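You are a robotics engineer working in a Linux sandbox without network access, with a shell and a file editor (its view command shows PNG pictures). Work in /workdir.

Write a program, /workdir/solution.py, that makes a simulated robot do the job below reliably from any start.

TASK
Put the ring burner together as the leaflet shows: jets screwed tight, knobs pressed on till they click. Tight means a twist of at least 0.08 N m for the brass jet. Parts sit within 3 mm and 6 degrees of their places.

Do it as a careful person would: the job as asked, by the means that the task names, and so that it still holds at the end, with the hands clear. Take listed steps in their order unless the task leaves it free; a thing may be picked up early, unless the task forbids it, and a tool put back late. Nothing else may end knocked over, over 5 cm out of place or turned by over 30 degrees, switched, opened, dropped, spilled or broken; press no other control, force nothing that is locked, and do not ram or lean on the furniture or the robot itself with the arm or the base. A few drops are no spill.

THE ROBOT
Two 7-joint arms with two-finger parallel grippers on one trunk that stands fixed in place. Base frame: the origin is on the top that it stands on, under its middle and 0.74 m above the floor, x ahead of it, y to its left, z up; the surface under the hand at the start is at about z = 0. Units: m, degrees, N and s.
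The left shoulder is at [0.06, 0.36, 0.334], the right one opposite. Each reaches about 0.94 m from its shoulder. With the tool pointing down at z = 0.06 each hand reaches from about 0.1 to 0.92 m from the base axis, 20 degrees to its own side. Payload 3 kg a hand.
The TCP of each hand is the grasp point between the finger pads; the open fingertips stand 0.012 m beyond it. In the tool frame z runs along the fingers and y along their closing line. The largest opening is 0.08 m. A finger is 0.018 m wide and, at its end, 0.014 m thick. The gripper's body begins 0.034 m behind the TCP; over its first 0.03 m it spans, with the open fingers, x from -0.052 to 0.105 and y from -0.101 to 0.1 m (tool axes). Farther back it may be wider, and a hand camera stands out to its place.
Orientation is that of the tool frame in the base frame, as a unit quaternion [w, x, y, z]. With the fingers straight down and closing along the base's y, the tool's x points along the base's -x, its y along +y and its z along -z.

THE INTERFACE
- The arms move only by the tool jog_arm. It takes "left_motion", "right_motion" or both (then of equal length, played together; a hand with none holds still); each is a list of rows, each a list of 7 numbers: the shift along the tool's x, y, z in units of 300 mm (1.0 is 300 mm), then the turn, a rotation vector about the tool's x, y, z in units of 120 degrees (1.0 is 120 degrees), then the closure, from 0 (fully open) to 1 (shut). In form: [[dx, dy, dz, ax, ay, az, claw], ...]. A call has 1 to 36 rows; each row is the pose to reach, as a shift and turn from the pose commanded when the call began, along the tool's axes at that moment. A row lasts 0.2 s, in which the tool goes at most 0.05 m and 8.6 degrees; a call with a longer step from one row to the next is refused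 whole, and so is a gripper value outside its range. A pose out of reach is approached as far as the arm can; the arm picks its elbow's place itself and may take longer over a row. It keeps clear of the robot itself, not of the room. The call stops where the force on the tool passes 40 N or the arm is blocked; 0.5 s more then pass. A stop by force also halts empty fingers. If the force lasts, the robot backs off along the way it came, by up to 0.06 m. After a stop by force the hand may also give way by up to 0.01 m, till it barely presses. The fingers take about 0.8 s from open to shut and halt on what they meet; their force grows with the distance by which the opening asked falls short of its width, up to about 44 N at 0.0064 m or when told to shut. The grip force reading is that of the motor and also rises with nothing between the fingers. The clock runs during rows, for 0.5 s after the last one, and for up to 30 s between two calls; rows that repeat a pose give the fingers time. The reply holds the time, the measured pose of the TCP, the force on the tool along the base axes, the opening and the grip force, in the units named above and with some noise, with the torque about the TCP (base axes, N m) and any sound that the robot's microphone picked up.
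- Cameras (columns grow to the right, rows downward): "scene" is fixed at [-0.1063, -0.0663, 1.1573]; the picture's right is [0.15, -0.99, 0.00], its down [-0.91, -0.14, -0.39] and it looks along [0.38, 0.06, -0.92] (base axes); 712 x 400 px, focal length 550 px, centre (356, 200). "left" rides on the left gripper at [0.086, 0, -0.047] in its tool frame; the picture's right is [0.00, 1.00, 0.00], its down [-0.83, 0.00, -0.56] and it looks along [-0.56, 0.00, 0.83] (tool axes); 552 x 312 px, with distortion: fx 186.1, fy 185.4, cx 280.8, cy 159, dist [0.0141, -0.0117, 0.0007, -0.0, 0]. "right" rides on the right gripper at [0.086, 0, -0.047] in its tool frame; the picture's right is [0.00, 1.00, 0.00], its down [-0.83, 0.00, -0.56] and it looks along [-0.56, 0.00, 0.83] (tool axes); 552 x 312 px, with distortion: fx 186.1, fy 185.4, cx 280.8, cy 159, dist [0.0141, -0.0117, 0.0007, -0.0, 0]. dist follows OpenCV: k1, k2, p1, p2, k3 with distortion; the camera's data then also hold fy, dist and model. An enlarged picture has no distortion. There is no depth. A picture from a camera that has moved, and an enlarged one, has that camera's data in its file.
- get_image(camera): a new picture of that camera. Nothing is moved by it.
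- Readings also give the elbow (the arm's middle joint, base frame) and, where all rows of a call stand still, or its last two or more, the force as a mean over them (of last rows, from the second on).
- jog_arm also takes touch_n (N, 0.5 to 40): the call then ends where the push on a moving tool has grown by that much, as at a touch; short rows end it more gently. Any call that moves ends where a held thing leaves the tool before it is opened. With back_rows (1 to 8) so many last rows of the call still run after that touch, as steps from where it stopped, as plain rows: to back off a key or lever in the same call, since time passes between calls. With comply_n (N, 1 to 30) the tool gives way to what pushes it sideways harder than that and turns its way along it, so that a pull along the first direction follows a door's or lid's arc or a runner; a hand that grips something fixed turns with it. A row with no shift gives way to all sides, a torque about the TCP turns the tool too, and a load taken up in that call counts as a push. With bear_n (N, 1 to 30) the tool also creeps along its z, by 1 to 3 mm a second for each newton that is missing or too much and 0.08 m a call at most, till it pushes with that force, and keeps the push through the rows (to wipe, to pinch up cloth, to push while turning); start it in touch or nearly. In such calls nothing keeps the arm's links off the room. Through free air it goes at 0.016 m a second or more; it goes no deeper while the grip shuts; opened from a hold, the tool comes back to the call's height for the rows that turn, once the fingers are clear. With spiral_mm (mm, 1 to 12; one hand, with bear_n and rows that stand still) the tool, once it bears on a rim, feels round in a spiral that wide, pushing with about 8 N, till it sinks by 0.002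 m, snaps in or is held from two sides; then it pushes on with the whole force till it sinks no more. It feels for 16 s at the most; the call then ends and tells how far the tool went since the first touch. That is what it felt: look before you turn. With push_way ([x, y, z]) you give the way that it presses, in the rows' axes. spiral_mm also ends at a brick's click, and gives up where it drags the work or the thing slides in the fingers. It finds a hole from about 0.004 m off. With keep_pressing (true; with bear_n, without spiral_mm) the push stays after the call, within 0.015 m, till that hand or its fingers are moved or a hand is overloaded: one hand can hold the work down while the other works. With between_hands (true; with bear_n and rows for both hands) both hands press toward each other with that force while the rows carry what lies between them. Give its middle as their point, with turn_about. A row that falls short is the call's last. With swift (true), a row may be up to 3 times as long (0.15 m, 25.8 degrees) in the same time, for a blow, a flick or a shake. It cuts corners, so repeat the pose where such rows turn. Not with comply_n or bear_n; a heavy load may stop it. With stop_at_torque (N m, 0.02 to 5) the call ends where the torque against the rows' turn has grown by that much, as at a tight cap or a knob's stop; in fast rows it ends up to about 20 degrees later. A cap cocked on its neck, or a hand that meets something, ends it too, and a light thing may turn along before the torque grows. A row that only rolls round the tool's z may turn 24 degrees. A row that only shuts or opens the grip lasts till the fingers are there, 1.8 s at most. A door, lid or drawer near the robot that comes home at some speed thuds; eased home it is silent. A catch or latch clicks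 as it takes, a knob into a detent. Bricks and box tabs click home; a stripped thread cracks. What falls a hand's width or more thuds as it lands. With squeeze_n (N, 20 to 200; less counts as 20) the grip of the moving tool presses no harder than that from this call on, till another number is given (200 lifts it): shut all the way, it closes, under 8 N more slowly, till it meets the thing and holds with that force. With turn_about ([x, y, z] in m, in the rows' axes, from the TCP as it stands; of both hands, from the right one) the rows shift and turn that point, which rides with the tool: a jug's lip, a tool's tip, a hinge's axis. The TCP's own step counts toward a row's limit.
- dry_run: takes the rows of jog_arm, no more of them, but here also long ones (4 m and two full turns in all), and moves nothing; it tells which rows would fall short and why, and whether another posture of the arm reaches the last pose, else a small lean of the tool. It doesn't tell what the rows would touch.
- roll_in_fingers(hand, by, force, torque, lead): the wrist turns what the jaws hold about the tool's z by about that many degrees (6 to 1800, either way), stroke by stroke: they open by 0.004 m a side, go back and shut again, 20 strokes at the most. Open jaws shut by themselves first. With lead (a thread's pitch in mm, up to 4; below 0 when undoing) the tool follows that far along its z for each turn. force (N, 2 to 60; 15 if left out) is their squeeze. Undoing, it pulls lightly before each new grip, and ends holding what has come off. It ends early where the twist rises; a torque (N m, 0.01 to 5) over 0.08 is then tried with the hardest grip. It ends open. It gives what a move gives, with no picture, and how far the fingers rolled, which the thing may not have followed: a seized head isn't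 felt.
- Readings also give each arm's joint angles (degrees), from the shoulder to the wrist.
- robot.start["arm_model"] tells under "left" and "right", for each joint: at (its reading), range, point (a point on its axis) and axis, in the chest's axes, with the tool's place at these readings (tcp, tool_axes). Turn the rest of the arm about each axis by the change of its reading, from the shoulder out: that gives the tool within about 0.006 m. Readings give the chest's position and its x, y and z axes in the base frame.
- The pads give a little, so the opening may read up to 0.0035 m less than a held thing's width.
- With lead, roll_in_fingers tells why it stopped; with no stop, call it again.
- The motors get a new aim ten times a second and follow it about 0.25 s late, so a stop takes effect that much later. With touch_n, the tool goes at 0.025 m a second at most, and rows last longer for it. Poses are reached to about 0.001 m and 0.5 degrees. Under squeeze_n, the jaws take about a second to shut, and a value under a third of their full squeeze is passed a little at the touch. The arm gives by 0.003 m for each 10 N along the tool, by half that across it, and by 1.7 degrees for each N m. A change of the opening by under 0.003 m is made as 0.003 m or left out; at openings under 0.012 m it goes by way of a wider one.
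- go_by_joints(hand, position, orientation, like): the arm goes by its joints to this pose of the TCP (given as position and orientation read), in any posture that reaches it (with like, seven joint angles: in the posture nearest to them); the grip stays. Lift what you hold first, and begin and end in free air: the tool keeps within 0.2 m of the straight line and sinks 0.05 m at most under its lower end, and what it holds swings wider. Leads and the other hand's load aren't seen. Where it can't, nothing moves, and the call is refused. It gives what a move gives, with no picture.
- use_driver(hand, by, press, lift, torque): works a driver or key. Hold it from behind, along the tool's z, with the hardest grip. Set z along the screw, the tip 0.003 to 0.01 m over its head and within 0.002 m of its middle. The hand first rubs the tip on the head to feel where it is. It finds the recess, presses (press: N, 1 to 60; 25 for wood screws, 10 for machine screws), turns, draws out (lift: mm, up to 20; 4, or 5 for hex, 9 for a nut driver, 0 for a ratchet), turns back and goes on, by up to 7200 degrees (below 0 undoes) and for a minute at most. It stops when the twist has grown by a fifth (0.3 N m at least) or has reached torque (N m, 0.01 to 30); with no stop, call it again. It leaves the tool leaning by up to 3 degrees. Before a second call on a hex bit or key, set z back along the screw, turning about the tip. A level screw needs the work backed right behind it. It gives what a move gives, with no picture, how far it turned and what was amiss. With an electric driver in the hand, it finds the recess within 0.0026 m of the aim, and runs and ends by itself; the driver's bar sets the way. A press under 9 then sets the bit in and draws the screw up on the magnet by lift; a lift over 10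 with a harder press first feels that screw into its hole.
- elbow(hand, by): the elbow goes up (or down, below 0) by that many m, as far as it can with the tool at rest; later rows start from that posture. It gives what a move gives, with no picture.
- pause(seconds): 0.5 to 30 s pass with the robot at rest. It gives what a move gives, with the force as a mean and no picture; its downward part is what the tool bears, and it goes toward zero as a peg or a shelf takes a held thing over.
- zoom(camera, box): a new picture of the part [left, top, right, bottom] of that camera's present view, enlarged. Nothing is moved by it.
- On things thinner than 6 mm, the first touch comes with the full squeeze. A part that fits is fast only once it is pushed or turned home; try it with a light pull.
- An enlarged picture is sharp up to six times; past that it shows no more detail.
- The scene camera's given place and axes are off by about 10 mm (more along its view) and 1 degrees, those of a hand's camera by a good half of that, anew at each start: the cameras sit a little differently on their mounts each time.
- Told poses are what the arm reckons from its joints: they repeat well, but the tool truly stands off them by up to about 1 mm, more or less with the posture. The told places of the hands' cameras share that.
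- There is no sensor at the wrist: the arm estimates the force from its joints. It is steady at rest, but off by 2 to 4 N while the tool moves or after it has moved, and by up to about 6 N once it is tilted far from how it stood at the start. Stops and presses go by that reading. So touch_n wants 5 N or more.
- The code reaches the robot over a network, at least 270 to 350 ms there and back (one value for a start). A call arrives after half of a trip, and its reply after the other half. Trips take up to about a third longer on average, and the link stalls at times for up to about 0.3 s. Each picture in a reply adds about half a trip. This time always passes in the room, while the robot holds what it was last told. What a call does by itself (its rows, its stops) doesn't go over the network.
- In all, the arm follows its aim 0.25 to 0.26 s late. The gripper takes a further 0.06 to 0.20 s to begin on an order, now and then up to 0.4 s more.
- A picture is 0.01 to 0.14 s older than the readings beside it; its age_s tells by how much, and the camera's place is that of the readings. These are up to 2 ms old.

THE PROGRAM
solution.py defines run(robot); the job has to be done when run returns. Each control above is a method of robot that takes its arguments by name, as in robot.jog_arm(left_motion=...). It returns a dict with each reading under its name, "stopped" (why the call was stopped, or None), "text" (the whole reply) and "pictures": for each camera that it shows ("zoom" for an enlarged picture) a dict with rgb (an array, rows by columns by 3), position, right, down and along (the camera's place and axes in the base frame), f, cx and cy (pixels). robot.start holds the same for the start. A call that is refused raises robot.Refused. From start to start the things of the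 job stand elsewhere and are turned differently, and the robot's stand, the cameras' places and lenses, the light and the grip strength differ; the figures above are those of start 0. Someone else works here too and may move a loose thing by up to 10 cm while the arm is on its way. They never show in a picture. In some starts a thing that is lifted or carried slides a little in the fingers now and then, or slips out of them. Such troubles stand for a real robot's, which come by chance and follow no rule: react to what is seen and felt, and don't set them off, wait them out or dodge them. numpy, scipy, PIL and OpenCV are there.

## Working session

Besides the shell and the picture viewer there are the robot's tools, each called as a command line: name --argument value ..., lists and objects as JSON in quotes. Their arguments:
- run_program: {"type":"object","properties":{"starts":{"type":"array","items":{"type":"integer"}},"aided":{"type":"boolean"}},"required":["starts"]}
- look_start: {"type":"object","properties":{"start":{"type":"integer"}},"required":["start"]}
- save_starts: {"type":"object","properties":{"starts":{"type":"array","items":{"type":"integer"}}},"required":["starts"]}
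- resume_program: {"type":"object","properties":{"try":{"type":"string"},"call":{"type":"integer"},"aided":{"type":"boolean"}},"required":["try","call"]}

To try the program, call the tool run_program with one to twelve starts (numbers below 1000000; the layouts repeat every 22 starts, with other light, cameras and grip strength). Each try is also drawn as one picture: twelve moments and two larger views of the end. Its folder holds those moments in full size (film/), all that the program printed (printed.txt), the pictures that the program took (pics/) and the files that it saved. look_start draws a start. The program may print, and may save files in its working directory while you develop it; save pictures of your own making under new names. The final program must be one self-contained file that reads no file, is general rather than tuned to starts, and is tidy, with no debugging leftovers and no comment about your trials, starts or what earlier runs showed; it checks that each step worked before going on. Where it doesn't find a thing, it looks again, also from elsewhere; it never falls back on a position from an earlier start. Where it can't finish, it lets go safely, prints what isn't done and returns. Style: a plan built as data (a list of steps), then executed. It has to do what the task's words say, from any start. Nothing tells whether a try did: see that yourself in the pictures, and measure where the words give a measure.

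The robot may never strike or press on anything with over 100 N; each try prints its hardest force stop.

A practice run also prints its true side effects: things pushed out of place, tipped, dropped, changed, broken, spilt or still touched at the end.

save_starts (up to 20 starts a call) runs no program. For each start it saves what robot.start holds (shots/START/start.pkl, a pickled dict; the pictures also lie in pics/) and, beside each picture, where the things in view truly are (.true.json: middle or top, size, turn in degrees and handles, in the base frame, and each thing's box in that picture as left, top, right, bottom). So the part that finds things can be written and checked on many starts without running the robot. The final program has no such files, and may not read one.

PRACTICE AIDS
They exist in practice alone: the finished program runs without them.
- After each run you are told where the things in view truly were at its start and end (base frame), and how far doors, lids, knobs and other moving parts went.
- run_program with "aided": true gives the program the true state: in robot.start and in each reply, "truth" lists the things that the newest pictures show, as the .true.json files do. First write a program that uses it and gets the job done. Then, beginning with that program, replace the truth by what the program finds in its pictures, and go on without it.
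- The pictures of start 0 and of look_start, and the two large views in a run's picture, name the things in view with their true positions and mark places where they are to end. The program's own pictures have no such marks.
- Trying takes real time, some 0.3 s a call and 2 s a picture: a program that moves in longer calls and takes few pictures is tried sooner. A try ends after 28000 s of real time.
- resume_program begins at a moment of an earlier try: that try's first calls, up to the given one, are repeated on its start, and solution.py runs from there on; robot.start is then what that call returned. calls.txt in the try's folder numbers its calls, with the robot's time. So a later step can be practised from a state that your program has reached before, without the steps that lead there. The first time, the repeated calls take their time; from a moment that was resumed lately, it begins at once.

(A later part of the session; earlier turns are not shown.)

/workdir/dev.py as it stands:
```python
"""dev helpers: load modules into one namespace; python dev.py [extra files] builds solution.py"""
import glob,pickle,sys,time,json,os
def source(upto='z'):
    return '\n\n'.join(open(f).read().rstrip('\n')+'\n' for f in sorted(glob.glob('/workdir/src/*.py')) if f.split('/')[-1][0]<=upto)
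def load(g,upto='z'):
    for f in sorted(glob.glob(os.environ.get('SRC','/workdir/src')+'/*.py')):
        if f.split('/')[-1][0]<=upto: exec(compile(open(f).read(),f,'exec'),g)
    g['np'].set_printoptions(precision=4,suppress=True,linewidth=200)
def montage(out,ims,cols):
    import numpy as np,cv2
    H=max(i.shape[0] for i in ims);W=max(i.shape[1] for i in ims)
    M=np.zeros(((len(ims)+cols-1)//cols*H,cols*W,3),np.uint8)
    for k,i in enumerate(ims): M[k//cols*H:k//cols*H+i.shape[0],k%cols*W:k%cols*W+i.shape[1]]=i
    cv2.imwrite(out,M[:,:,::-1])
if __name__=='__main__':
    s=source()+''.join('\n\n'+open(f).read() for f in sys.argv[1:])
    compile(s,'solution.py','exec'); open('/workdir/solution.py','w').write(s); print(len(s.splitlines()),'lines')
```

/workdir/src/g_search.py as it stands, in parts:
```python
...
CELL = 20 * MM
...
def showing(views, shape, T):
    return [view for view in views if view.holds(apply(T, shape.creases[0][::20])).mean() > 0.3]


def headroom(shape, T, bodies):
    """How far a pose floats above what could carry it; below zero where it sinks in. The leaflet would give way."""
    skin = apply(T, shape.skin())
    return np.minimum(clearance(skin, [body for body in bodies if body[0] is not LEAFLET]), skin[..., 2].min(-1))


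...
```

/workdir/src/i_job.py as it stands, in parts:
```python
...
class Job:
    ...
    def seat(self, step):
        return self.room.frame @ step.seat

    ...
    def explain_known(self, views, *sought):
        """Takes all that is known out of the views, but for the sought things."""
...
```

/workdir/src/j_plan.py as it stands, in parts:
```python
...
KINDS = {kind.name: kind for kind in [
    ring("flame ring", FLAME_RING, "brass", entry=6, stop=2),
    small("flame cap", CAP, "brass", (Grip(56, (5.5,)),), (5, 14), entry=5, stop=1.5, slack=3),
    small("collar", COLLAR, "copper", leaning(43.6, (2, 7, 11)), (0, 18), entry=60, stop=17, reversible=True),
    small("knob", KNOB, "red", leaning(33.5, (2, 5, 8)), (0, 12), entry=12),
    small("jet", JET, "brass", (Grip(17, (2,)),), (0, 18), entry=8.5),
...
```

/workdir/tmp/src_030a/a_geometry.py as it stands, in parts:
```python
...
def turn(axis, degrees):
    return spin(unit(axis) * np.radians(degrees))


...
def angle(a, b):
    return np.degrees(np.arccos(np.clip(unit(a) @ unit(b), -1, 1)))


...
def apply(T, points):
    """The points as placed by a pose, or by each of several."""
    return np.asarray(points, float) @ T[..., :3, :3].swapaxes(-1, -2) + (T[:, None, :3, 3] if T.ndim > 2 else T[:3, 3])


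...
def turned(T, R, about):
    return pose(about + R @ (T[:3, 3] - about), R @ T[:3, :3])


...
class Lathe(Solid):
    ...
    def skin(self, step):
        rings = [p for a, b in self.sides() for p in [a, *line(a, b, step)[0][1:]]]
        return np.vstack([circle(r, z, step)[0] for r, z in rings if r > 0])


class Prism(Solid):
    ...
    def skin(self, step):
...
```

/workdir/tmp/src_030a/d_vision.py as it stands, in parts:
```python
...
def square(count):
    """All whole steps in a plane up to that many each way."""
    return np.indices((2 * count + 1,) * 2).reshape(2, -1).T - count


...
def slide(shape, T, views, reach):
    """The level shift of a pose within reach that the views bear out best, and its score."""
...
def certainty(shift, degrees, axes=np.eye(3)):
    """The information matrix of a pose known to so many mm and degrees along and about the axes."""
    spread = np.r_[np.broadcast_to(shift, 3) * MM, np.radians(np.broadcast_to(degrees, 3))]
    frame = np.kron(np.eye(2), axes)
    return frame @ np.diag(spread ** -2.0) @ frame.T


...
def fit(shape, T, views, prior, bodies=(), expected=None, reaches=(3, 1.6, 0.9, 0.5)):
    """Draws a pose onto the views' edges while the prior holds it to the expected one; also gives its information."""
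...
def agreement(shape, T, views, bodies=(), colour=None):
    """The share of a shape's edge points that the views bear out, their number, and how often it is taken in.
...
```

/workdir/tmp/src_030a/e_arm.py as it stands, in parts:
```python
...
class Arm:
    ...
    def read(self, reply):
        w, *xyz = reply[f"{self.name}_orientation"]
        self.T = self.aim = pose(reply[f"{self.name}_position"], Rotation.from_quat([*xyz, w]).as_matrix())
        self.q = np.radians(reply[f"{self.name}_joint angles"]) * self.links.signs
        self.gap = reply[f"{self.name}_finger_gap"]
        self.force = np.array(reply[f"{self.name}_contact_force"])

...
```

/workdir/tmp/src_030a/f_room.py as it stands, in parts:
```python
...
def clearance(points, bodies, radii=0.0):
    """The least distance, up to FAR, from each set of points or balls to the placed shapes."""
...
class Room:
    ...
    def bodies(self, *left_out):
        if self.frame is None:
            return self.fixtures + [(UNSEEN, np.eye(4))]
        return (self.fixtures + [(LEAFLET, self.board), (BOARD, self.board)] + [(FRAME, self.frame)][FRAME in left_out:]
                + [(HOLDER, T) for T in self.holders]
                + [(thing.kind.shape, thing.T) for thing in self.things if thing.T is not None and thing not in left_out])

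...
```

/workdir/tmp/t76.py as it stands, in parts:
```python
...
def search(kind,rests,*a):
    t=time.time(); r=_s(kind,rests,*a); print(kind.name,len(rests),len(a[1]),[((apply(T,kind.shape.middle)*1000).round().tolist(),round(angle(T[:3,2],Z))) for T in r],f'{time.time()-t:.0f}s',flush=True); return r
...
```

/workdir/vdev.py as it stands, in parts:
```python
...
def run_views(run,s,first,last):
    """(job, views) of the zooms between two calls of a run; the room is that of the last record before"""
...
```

View /workdir/tmp/v1.png

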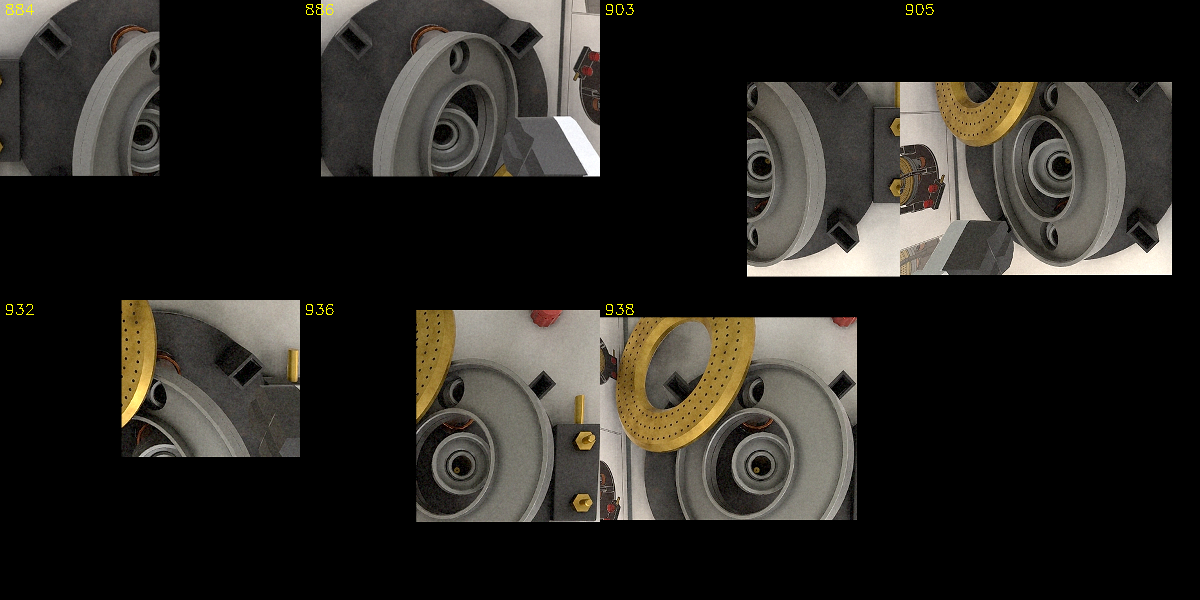

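View /workdir/tmp/v.png

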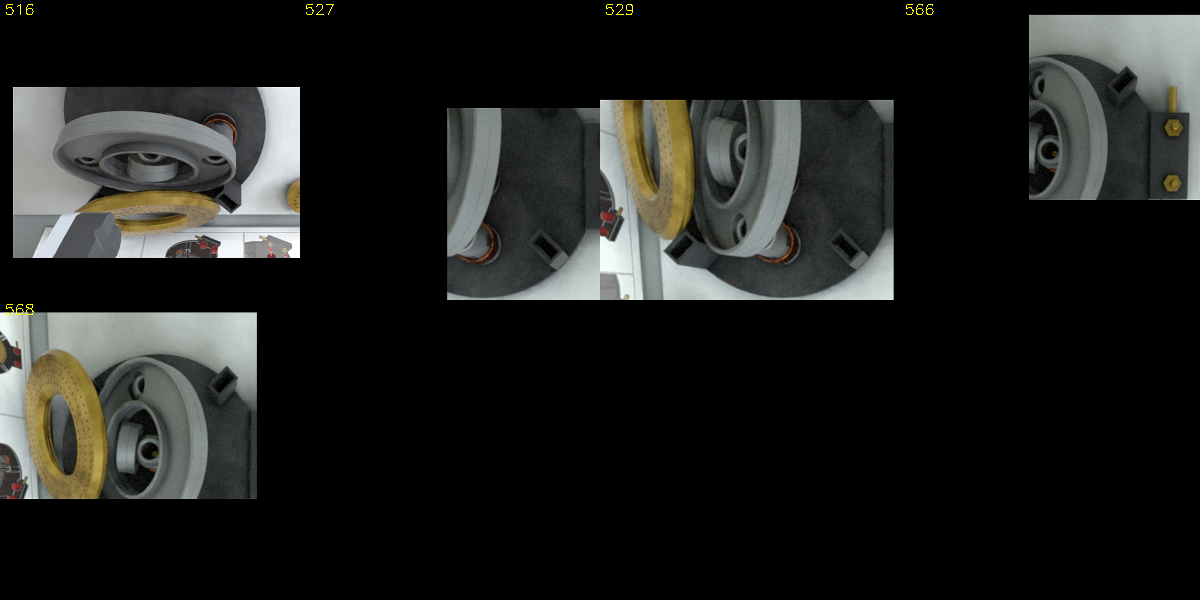

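```bash
cd /workdir; export OMP_NUM_THREADS=1 OPENBLAS_NUM_THREADS=1; cat > tmp/t87.py <<'EOF'
exec(open('/workdir/vdev.py').read())
run,s,a,b=sys.argv[1],*map(int,sys.argv[2:5])
job,V=run_views(run,s,a,b); room=job.room; kind=KINDS['burner ring']; sh=kind.shape
room.things=[t for t in room.things if t.fitted and t.kind is not kind]
job.explain_known(V); bodies=room.bodies(); seat=job.seat(job.plan['burner ring'])
names={id(v):k for k,v in globals().items() if isinstance(v,Shape)}
for tilt in range(20,56,5):
    T=turned(seat,turn(Y,tilt),seat[:3,3]); vs=showing(V,sh,T)
    T,sc=slide(sh,T,vs,0.015)
    T=fit(sh,T,vs,certainty((8,8,5),(4,4,10)),bodies)[0]
    print(tilt,round(sc,1),apply(T,sh.middle).round(4),T[:3,2].round(2),round(angle(T[:3,2],Z),1),np.round(agreement(sh,T,vs,bodies,'grey'),2),round(apply(T,sh.skin())[:,2].min()*1000),[(names[id(b[0])],round(clearance(apply(T,sh.skin()),[b])*1000,1)) for b in bodies if clearance(apply(T,sh.skin()),[b])<0.005])
_settle=settle
def settle(kind,g,views,bodies):
    r=_settle(kind,g,views,bodies); print(' settle',(apply(g.T,kind.shape.middle)*1000).round(),g.T[:3,2].round(2),round(g.score,2),'->',(apply(r[0].T,kind.shape.middle)*1000).round(),round(angle(r[0].T[:3,2],Z)),round(r[0].score,2),r[1],'head',round(headroom(kind.shape,r[0].T,bodies)*1000,1)); return r
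search(kind,kind.odd_attitudes,1,V,seat[:2,3]+CELL*square(1),bodies)
EOF
python tmp/t87.py 029 144 874 941 | sed 's/np.float64//g' | head -20 > tmp/o1.txt & python tmp/t87.py 028 99 502 570 | sed 's/np.float64//g'| head -20; wait; cat tmp/o1.txt
```

```text
20 3.1 [ 0.3939 -0.2339  0.0956] [0.36 0.   0.93] 21.4 [   0.11 1574.87    4.07] 54 [('FRAME', (1.2)), ('TUBE', (-2.4)), ('TUBE', (-2.4))]
25 3.5 [ 0.3901 -0.2333  0.0927] [0.45 0.01 0.89] 26.5 [   0.13 1494.34    3.97] 45 [('FRAME', (1.9)), ('TUBE', (-4.2)), ('TUBE', (-4.3))]
30 3.8 [ 0.3902 -0.2338  0.0911] [0.49 0.02 0.87] 29.5 [   0.13 1469.52    3.99] 39 [('FRAME', (2.8)), ('TUBE', (-3.6)), ('TUBE', (-4.4))]
35 4.0 [ 0.3955 -0.2328  0.0961] [ 0.57 -0.    0.82] 34.9 [   0.16 1373.33    4.  ] 37 [('FRAME', (-0.4)), ('TUBE', (-2.0)), ('TUBE', (-2.1))]
40 6.8 [ 0.3926 -0.2339  0.0935] [0.63 0.01 0.78] 38.7 [   0.29 1291.31    3.95] 30 [('FRAME', (0.8)), ('TUBE', (-4.2)), ('TUBE', (-4.4))]
45 3.6 [ 0.3892 -0.2341  0.0884] [0.68 0.01 0.74] 42.5 [   0.16 1209.2     3.9 ] 21 [('FRAME', (-8.7)), ('TUBE', (-4.4)), ('TUBE', (-4.4))]
50 2.9 [ 0.3978 -0.2335  0.0927] [ 0.74 -0.03  0.67] 48.2 [   0.12 1058.47    3.95] 20 [('FRAME', (-9.7)), ('TUBE', (-4.2)), ('TUBE', (-2.0))]
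55 2.3 [ 0.4034 -0.2338  0.0928] [ 0.81 -0.    0.59] 54.0 [  0.08 857.59   3.73] 15 [('BOARD', (4.9)), ('FRAME', (-9.7)), ('TUBE', (-0.9)), ('TUBE', (-1.4))]
 settle [ 388. -233.   99.] [0.5  0.   0.87] 3.15 -> [ 392. -234.   95.] 27 3.98 False head -3.0
 settle [ 378. -227.  110.] [0.59 0.   0.81] 3.06 -> [ 379. -229.  111.] 38 3.23 False head -2.0
 settle [ 395. -235.   90.] [0.59 0.   0.81] 2.92 -> [ 393. -234.   94.] 38 8.25 True head -4.0
 settle [ 389. -232.   83.] [0.5  0.   0.87] 2.55 -> [ 389. -231.   87.] 31 0.0 False head -4.4
 settle [ 390. -232.   75.] [ 0.38 -0.14  0.91] 1.96 -> [ 391. -233.   83.] 26 0.0 False head -4.4
20 4.4 [ 0.3947 -0.1352  0.0964] [ 0.34 -0.02  0.94] 20.2 [   0.14 1831.14    4.41] 57 [('FRAME', (0.0)), ('TUBE', (-2.2)), ('TUBE', (-2.0)), ('CUP', (4.6))]
25 4.7 [ 0.3956 -0.1332  0.0966] [0.43 0.02 0.9 ] 25.5 [   0.13 1827.01    4.43] 50 [('FRAME', (-0.6)), ('TUBE', (-1.6)), ('TUBE', (-2.2))]
30 4.7 [ 0.3882 -0.135   0.0942] [ 0.52 -0.03  0.85] 31.4 [   0.15 1816.16    4.46] 40 [('FRAME', (4.4)), ('TUBE', (-4.0)), ('TUBE', (-2.4))]
35 5.3 [ 0.3933 -0.1349  0.0942] [ 0.61 -0.01  0.79] 37.5 [   0.25 1769.72    4.49] 32 [('FRAME', (2.8)), ('TUBE', (-3.4)), ('TUBE', (-2.2))]
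40 7.2 [ 0.392  -0.1351  0.0926] [0.63 0.   0.78] 38.9 [   0.3  1755.58    4.48] 29 [('FRAME', (-0.5)), ('TUBE', (-3.8)), ('TUBE', (-4.0))]
45 5.1 [ 0.3918 -0.1348  0.0927] [ 0.65 -0.02  0.76] 40.3 [   0.27 1742.25    4.5 ] 28 [('FRAME', (-1.8)), ('TUBE', (-3.8)), ('TUBE', (-3.0))]
50 4.2 [ 0.3975 -0.1339  0.0935] [ 0.74 -0.02  0.67] 47.8 [   0.12 1601.76    4.42] 21 [('FRAME', (-8.7)), ('TUBE', (-3.7)), ('TUBE', (-2.0))]
55 3.4 [ 0.3935 -0.1345  0.0912] [ 0.8  -0.01  0.6 ] 52.8 [   0.12 1439.61    4.21] 14 [('BOARD', (4.3)), ('FRAME', (-9.7)), ('TUBE', (-3.8)), ('TUBE', (-4.2))]
 settle [ 389. -134.   94.] [0.59 0.   0.81] 3.9 -> [ 390. -135.   98.] 38 5.7 False head -2.8
 settle [ 390. -134.   87.] [0.5  0.   0.87] 3.78 -> [ 390. -134.   89.] 30 0.0 False head -4.4
 settle [ 394. -137.  103.] [0.5  0.   0.87] 3.13 -> [ 395. -137.  100.] 33 4.38 False head -1.0
 settle [ 386. -136.   87.] [ 0.38 -0.32  0.87] 2.93 -> [ 388. -136.   93.] 31 0.0 False head -4.4
 settle [ 388. -131.   95.] [0.31 0.26 0.91] 2.71 -> [ 389. -133.   97.] 24 0.0 False head -4.4
 settle [ 386. -134.  110.] [ 0.55 -0.2   0.81] 2.7 -> [ 386. -135.  111.] 34 1.89 False head -3.6
 settle [ 372. -126.   95.] [-0.31  0.26  0.91] 2.68 -> [ 373. -130.   97.] 22 0.0 False head -4.4
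 settle [ 388. -136.   66.] [ 0.24 -0.2   0.95] 2.74 -> [ 388. -135.   69.] 19 0.0 False head -4.4
 settle [ 382. -123.   57.] [0.1  0.18 0.98] 2.4 -> [ 382. -122.   58.] 13 0.0 False head -4.4
 settle [ 392. -126.   66.] [0.29 0.11 0.95] 2.09 -> [ 392. -126.   70.] 20 0.0 False head -4.4
 settle [ 388. -128.   57.] [ 0.16 -0.13  0.98] 2.09 -> [ 390. -129.   63.] 17 0.0 False head -4.4
 settle [ 372. -120.   66.] [0.05 0.3  0.95] 1.98 -> [ 372. -120.   69.] 20 2.22 False head -2.8
```

```bash
cd /workdir && ls && wc -l src/* && cat dev.py && cat hook.py && cat mk.py
```

```text
data
dev.py
drops.py
ed.py
exp1.py
exp16.py
exp2.py
exp3.py
exp4.py
exp5.py
exp6.py
fake.py
hook.py
kin.py
lg
mk.py
mkr.py
mon.sh
pics
plan.sh
runs
sec
shots
solution.py
src
start0
tmp
vdev.py
vw
xl.py
   296 src/a_geometry.py
    59 src/b_shapes.py
   122 src/c_kinematics.py
   296 src/d_vision.py
   156 src/e_arm.py
   266 src/f_room.py
   174 src/g_search.py
   315 src/h_moves.py
   557 src/i_job.py
   112 src/j_plan.py
  2353 total
"""dev helpers: load modules into one namespace; python dev.py [extra files] builds solution.py"""
import glob,pickle,sys,time,json,os
def source(upto='z'):
    return '\n\n'.join(open(f).read().rstrip('\n')+'\n' for f in sorted(glob.glob('/workdir/src/*.py')) if f.split('/')[-1][0]<=upto)
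def load(g,upto='z'):
    for f in sorted(glob.glob(os.environ.get('SRC','/workdir/src')+'/*.py')):
        if f.split('/')[-1][0]<=upto: exec(compile(open(f).read(),f,'exec'),g)
    g['np'].set_printoptions(precision=4,suppress=True,linewidth=200)
def montage(out,ims,cols):
    import numpy as np,cv2
    H=max(i.shape[0] for i in ims);W=max(i.shape[1] for i in ims)
    M=np.zeros(((len(ims)+cols-1)//cols*H,cols*W,3),np.uint8)
    for k,i in enumerate(ims): M[k//cols*H:k//cols*H+i.shape[0],k%cols*W:k%cols*W+i.shape[1]]=i
    cv2.imwrite(out,M[:,:,::-1])
if __name__=='__main__':
    s=source()+''.join('\n\n'+open(f).read() for f in sys.argv[1:])
    compile(s,'solution.py','exec'); open('/workdir/solution.py','w').write(s); print(len(s.splitlines()),'lines')
# ---- dev hook (not part of the final program)
import base64, pickle, time, traceback, zlib
DEV = pickle.loads(zlib.decompress(base64.b85decode(DEVDATA)))
NAMES={'mixing tube':'tube','copper air collar':'collar','burner ring':'burner ring','centre burner cup':'cup','brass flame ring':'flame ring','brass flame cap':'flame cap','pan support':'pan support','brass jet':'jet'}
class D: n=0; t=0; truth=[]; views=[]; depth=0; f=open('log.txt','w'); job=None; cpu=time.process_time()
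def log(*a): print(f'{D.n:4d} {D.t:6.1f} '+' '*D.depth+' '.join(map(str,a)),file=D.f,flush=True)
def f3(v): return '('+' '.join(f'{x*1000:.1f}' for x in v)+')'
def fT(T): return 'None' if T is None else f3(T[:3,3])+f' t{angle(T[:3,2],Z):.1f}'
class Spy:
    def __init__(s,r): s.r=r; s.start=r.start; s.Refused=r.Refused
    def __getattr__(s,name):
        def call(**k):
            D.n+=1
            try: rep=getattr(s.r,name)(**k)
            except s.Refused as e: log('REFUSED',name,e,np.round(k.get('like',0)).astype(int).tolist()); raise
            D.t=rep.get('time',D.t)
            if rep.get('truth'): D.truth=rep['truth']
            if name not in('zoom','dry_run'):
                h=k.get('hand') or ('left' if 'left_motion' in k else 'right')
                opt={a:(np.round(b,2).tolist() if a=='push_way' else b) for a,b in k.items() if a not in('left_motion','right_motion','hand','position','orientation','like')}
                w,*xyz=rep[h+'_orientation']; R=Rotation.from_quat([*xyz,w]).as_matrix()
                extra=[l for l in rep['text'].split('\n') if not any(l.startswith(p) for p in("head pan","left joints","right joints",'left_','right_','time','chest','truth'))]
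                log('.',name[:4],h[0],len(k.get(h+'_motion',[])) or '',opt or '',f3(rep[h+'_position']),f't{angle(R[:,2],-Z):.0f}','F',np.round(rep[h+'_contact_force']).astype(int).tolist(),f"g{rep[h+'_finger_gap']*1000:.1f}",'q'+','.join(str(round(x)) for x in rep[h+'_joint angles'])+f" off{np.abs(np.subtract(rep[h+'_joint angles'],k['like'])).max():.0f}" if name=='go_by_joints' else '',rep['stopped'] or '',' '.join(extra)[:400])
            return rep
        return call
def versus(kind,T):
    tt=[x for x in D.truth if isinstance(x,dict) and NAMES.get(x['name'])==kind.name]
    if T is None or not tt: return ''
    m=apply(T,kind.shape.middle); b=min(tt,key=lambda x:np.linalg.norm(m-x['centre']))
    return f"err {f3(m-b['centre'])} true tilt {b['tilt']}" if np.linalg.norm(m-b['centre'])<0.04 else 'no truth near'
def note(tag,arm,kind,T):
    D.views.append(dict(n=D.n,tag=tag,hand=arm.name,T=arm.T,q=arm.q,gap=arm.gap,mount=arm.mount,kind=kind.name,pose=T,frame=D.job.room.frame,board=D.job.room.board,held=arm.held and (arm.held.kind.name,arm.held_at),
        things=[(t.kind.name,t.T,t.fitted) for t in D.job.room.things],holders=list(D.job.room.holders),oq=D.job.room.other(arm).q,truth=D.truth))
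    pickle.dump(D.views,open('views.pkl','wb'))
def trace(cls,name,after=None):
    raw=cls.__dict__[name]; fn=getattr(cls,name)
    def w(*a,**k):
        log('>',name,*[x.name for x in a if isinstance(x,Step)]); D.depth+=1; r=None; t=time.process_time()
        try: r=fn(*a,**k); return r
        except Setback as e: log('! '+str(e)); raise
        finally:
            D.depth-=1
            if after:
                try: after(r,*a[1:])
                except Exception as e: log('hook',repr(e))
            if time.process_time()-t>8: log('< cpu',name,round(time.process_time()-t))
    setattr(cls,name,w)
def a_spot(r,arm,th): log('= spot',fT(th.T),versus(th.kind,th.T)); note('spot',arm,th.kind,th.T)
def a_held(r,arm): T=arm.T@arm.held_at; log('= held',f3(arm.held_at[:3,3]),np.degrees(arm.held_at[:3,2]).round(1),versus(arm.held.kind,T)); note('held',arm,arm.held.kind,T)
def a_seat(r,arm,step): r=r[0]; log('= seat off',f3(r[:3,3]-(D.job.room.frame@step.seat)[:3,3])); note('seat',arm,step.kind,r)
def a_check(r,arm,step,th): log('= check',th.T is not None and f3(th.T[:3,3]-(D.job.room.frame@step.seat)[:3,3]),fT(th.T),versus(th.kind,th.T)); note('check',arm,th.kind,th.T)
def a_plan(r,*a): log('= plan',*((r[0].arm.name,f'cost {r[0].cost:.1f} final',f3(r[0].final[:3,3]),f'tilt {np.degrees(np.arcsin(r[0].final[2,0])):.0f} gap {r[0].gap*1000:.0f}','q',np.degrees(r[0].q).round().astype(int).tolist()) if r and r[0] else ['none']))
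for n,a in dict(take_stock=None,spot=a_spot,measure_held=a_held,measure_seat=a_seat,grasp=None,let_go=None,set_down=None,bring=None,lower=None,check=a_check,fit_part=None).items(): trace(Job,n,a)
trace(Job,'taking',a_plan)
trace(Job,'follow_frame',lambda r,v: log('= frame moved',r,fT(D.job.room.frame)))
_agree=agreement
def agreement(shape,T,views,*a,**k):
    r=_agree(shape,T,views,*a,**k)
    if shape is FRAME and a: log(f'= frame share {r[0]:.2f}/{r[1]:.0f}')
    return r
real_run=run
def run(robot):
    t0=time.time(); key=tuple(np.round(robot.start['left_position'],3))+tuple(np.round(robot.start['right_position'],3)); c=DEV.get(key); spy=Spy(robot); init=Job.__init__; carry=Job.carry_out
    def new_init(s,*a):
        init(s,*a); D.job=s
        if c and CACHE:
            for arm in s.room.arms: arm.mount=c['mount'][arm.name]
            s.room.board=s.room.frame=c['frame']
            for name,Ts in c['found'].items():
                for T in Ts:
                    s.room.things.append(Thing(KINDS[name],T))
                    if name=='pan support': s.room.holders.append(resting(HOLDER,swing(T[:3,2],Z)@T[:3,:3],np.r_[T[:2,3],BOARD_TOP]))
    def new_carry(s,step):
        if c and c['s'] in ONLY and not any(w in step.name for w in ONLY[c['s']]): return
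        if time.time()-t0>LIMIT: raise Setback('dev time limit')
        try: carry(s,step)
        except Setback as e:
            if not GO_ON: raise
            print('GIVEN UP',step.name,e)
    Job.__init__=new_init; Job.carry_out=new_carry
    try: real_run(spy)
    except Exception: print(traceback.format_exc()[-900:]); log(traceback.format_exc())
    print(f'real {time.time()-t0:.0f} cpu {time.process_time()-D.cpu:.0f} sim {D.t:.0f} calls {D.n}')
"""python mk.py 'python settings' : builds solution.py with the dev hook"""
import sys,pickle,zlib,base64,numpy as np,dev,os
dev.load(globals(),'a')
if not os.path.exists('data/keys.pkl'):
    K={}
    for s in range(22):
        st=pickle.load(open(f'data/survey{s}.pkl','rb'))['start']; K[s]=tuple(np.round(st['left_position'],3))+tuple(np.round(st['right_position'],3))
    pickle.dump(K,open('data/keys.pkl','wb'))
K=pickle.load(open('data/keys.pkl','rb')); assert len(set(K.values()))==22; C={}
for s in range(22):
    m={h:pickle.load(open(f'data/mount{s}{h}.pkl','rb')) for h in('left','right')}
    C[K[s]]=dict(s=s,mount={h:m[h][0] for h in m},frame=blend(m['left'][1],m['right'][1],[.5])[0],found=pickle.load(open(f'data/found{s}.pkl','rb')))
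s=dev.source()+f"\n\nDEVDATA={base64.b85encode(zlib.compress(pickle.dumps(C)))!r}\nCACHE=True; GO_ON=True; ONLY={{}}; LIMIT=3000\n"+open('hook.py').read()+'\n'+'\n'.join(sys.argv[1:])+'\n'
compile(s,'solution.py','exec'); open('solution.py','w').write(s); print('built',len(s))
```

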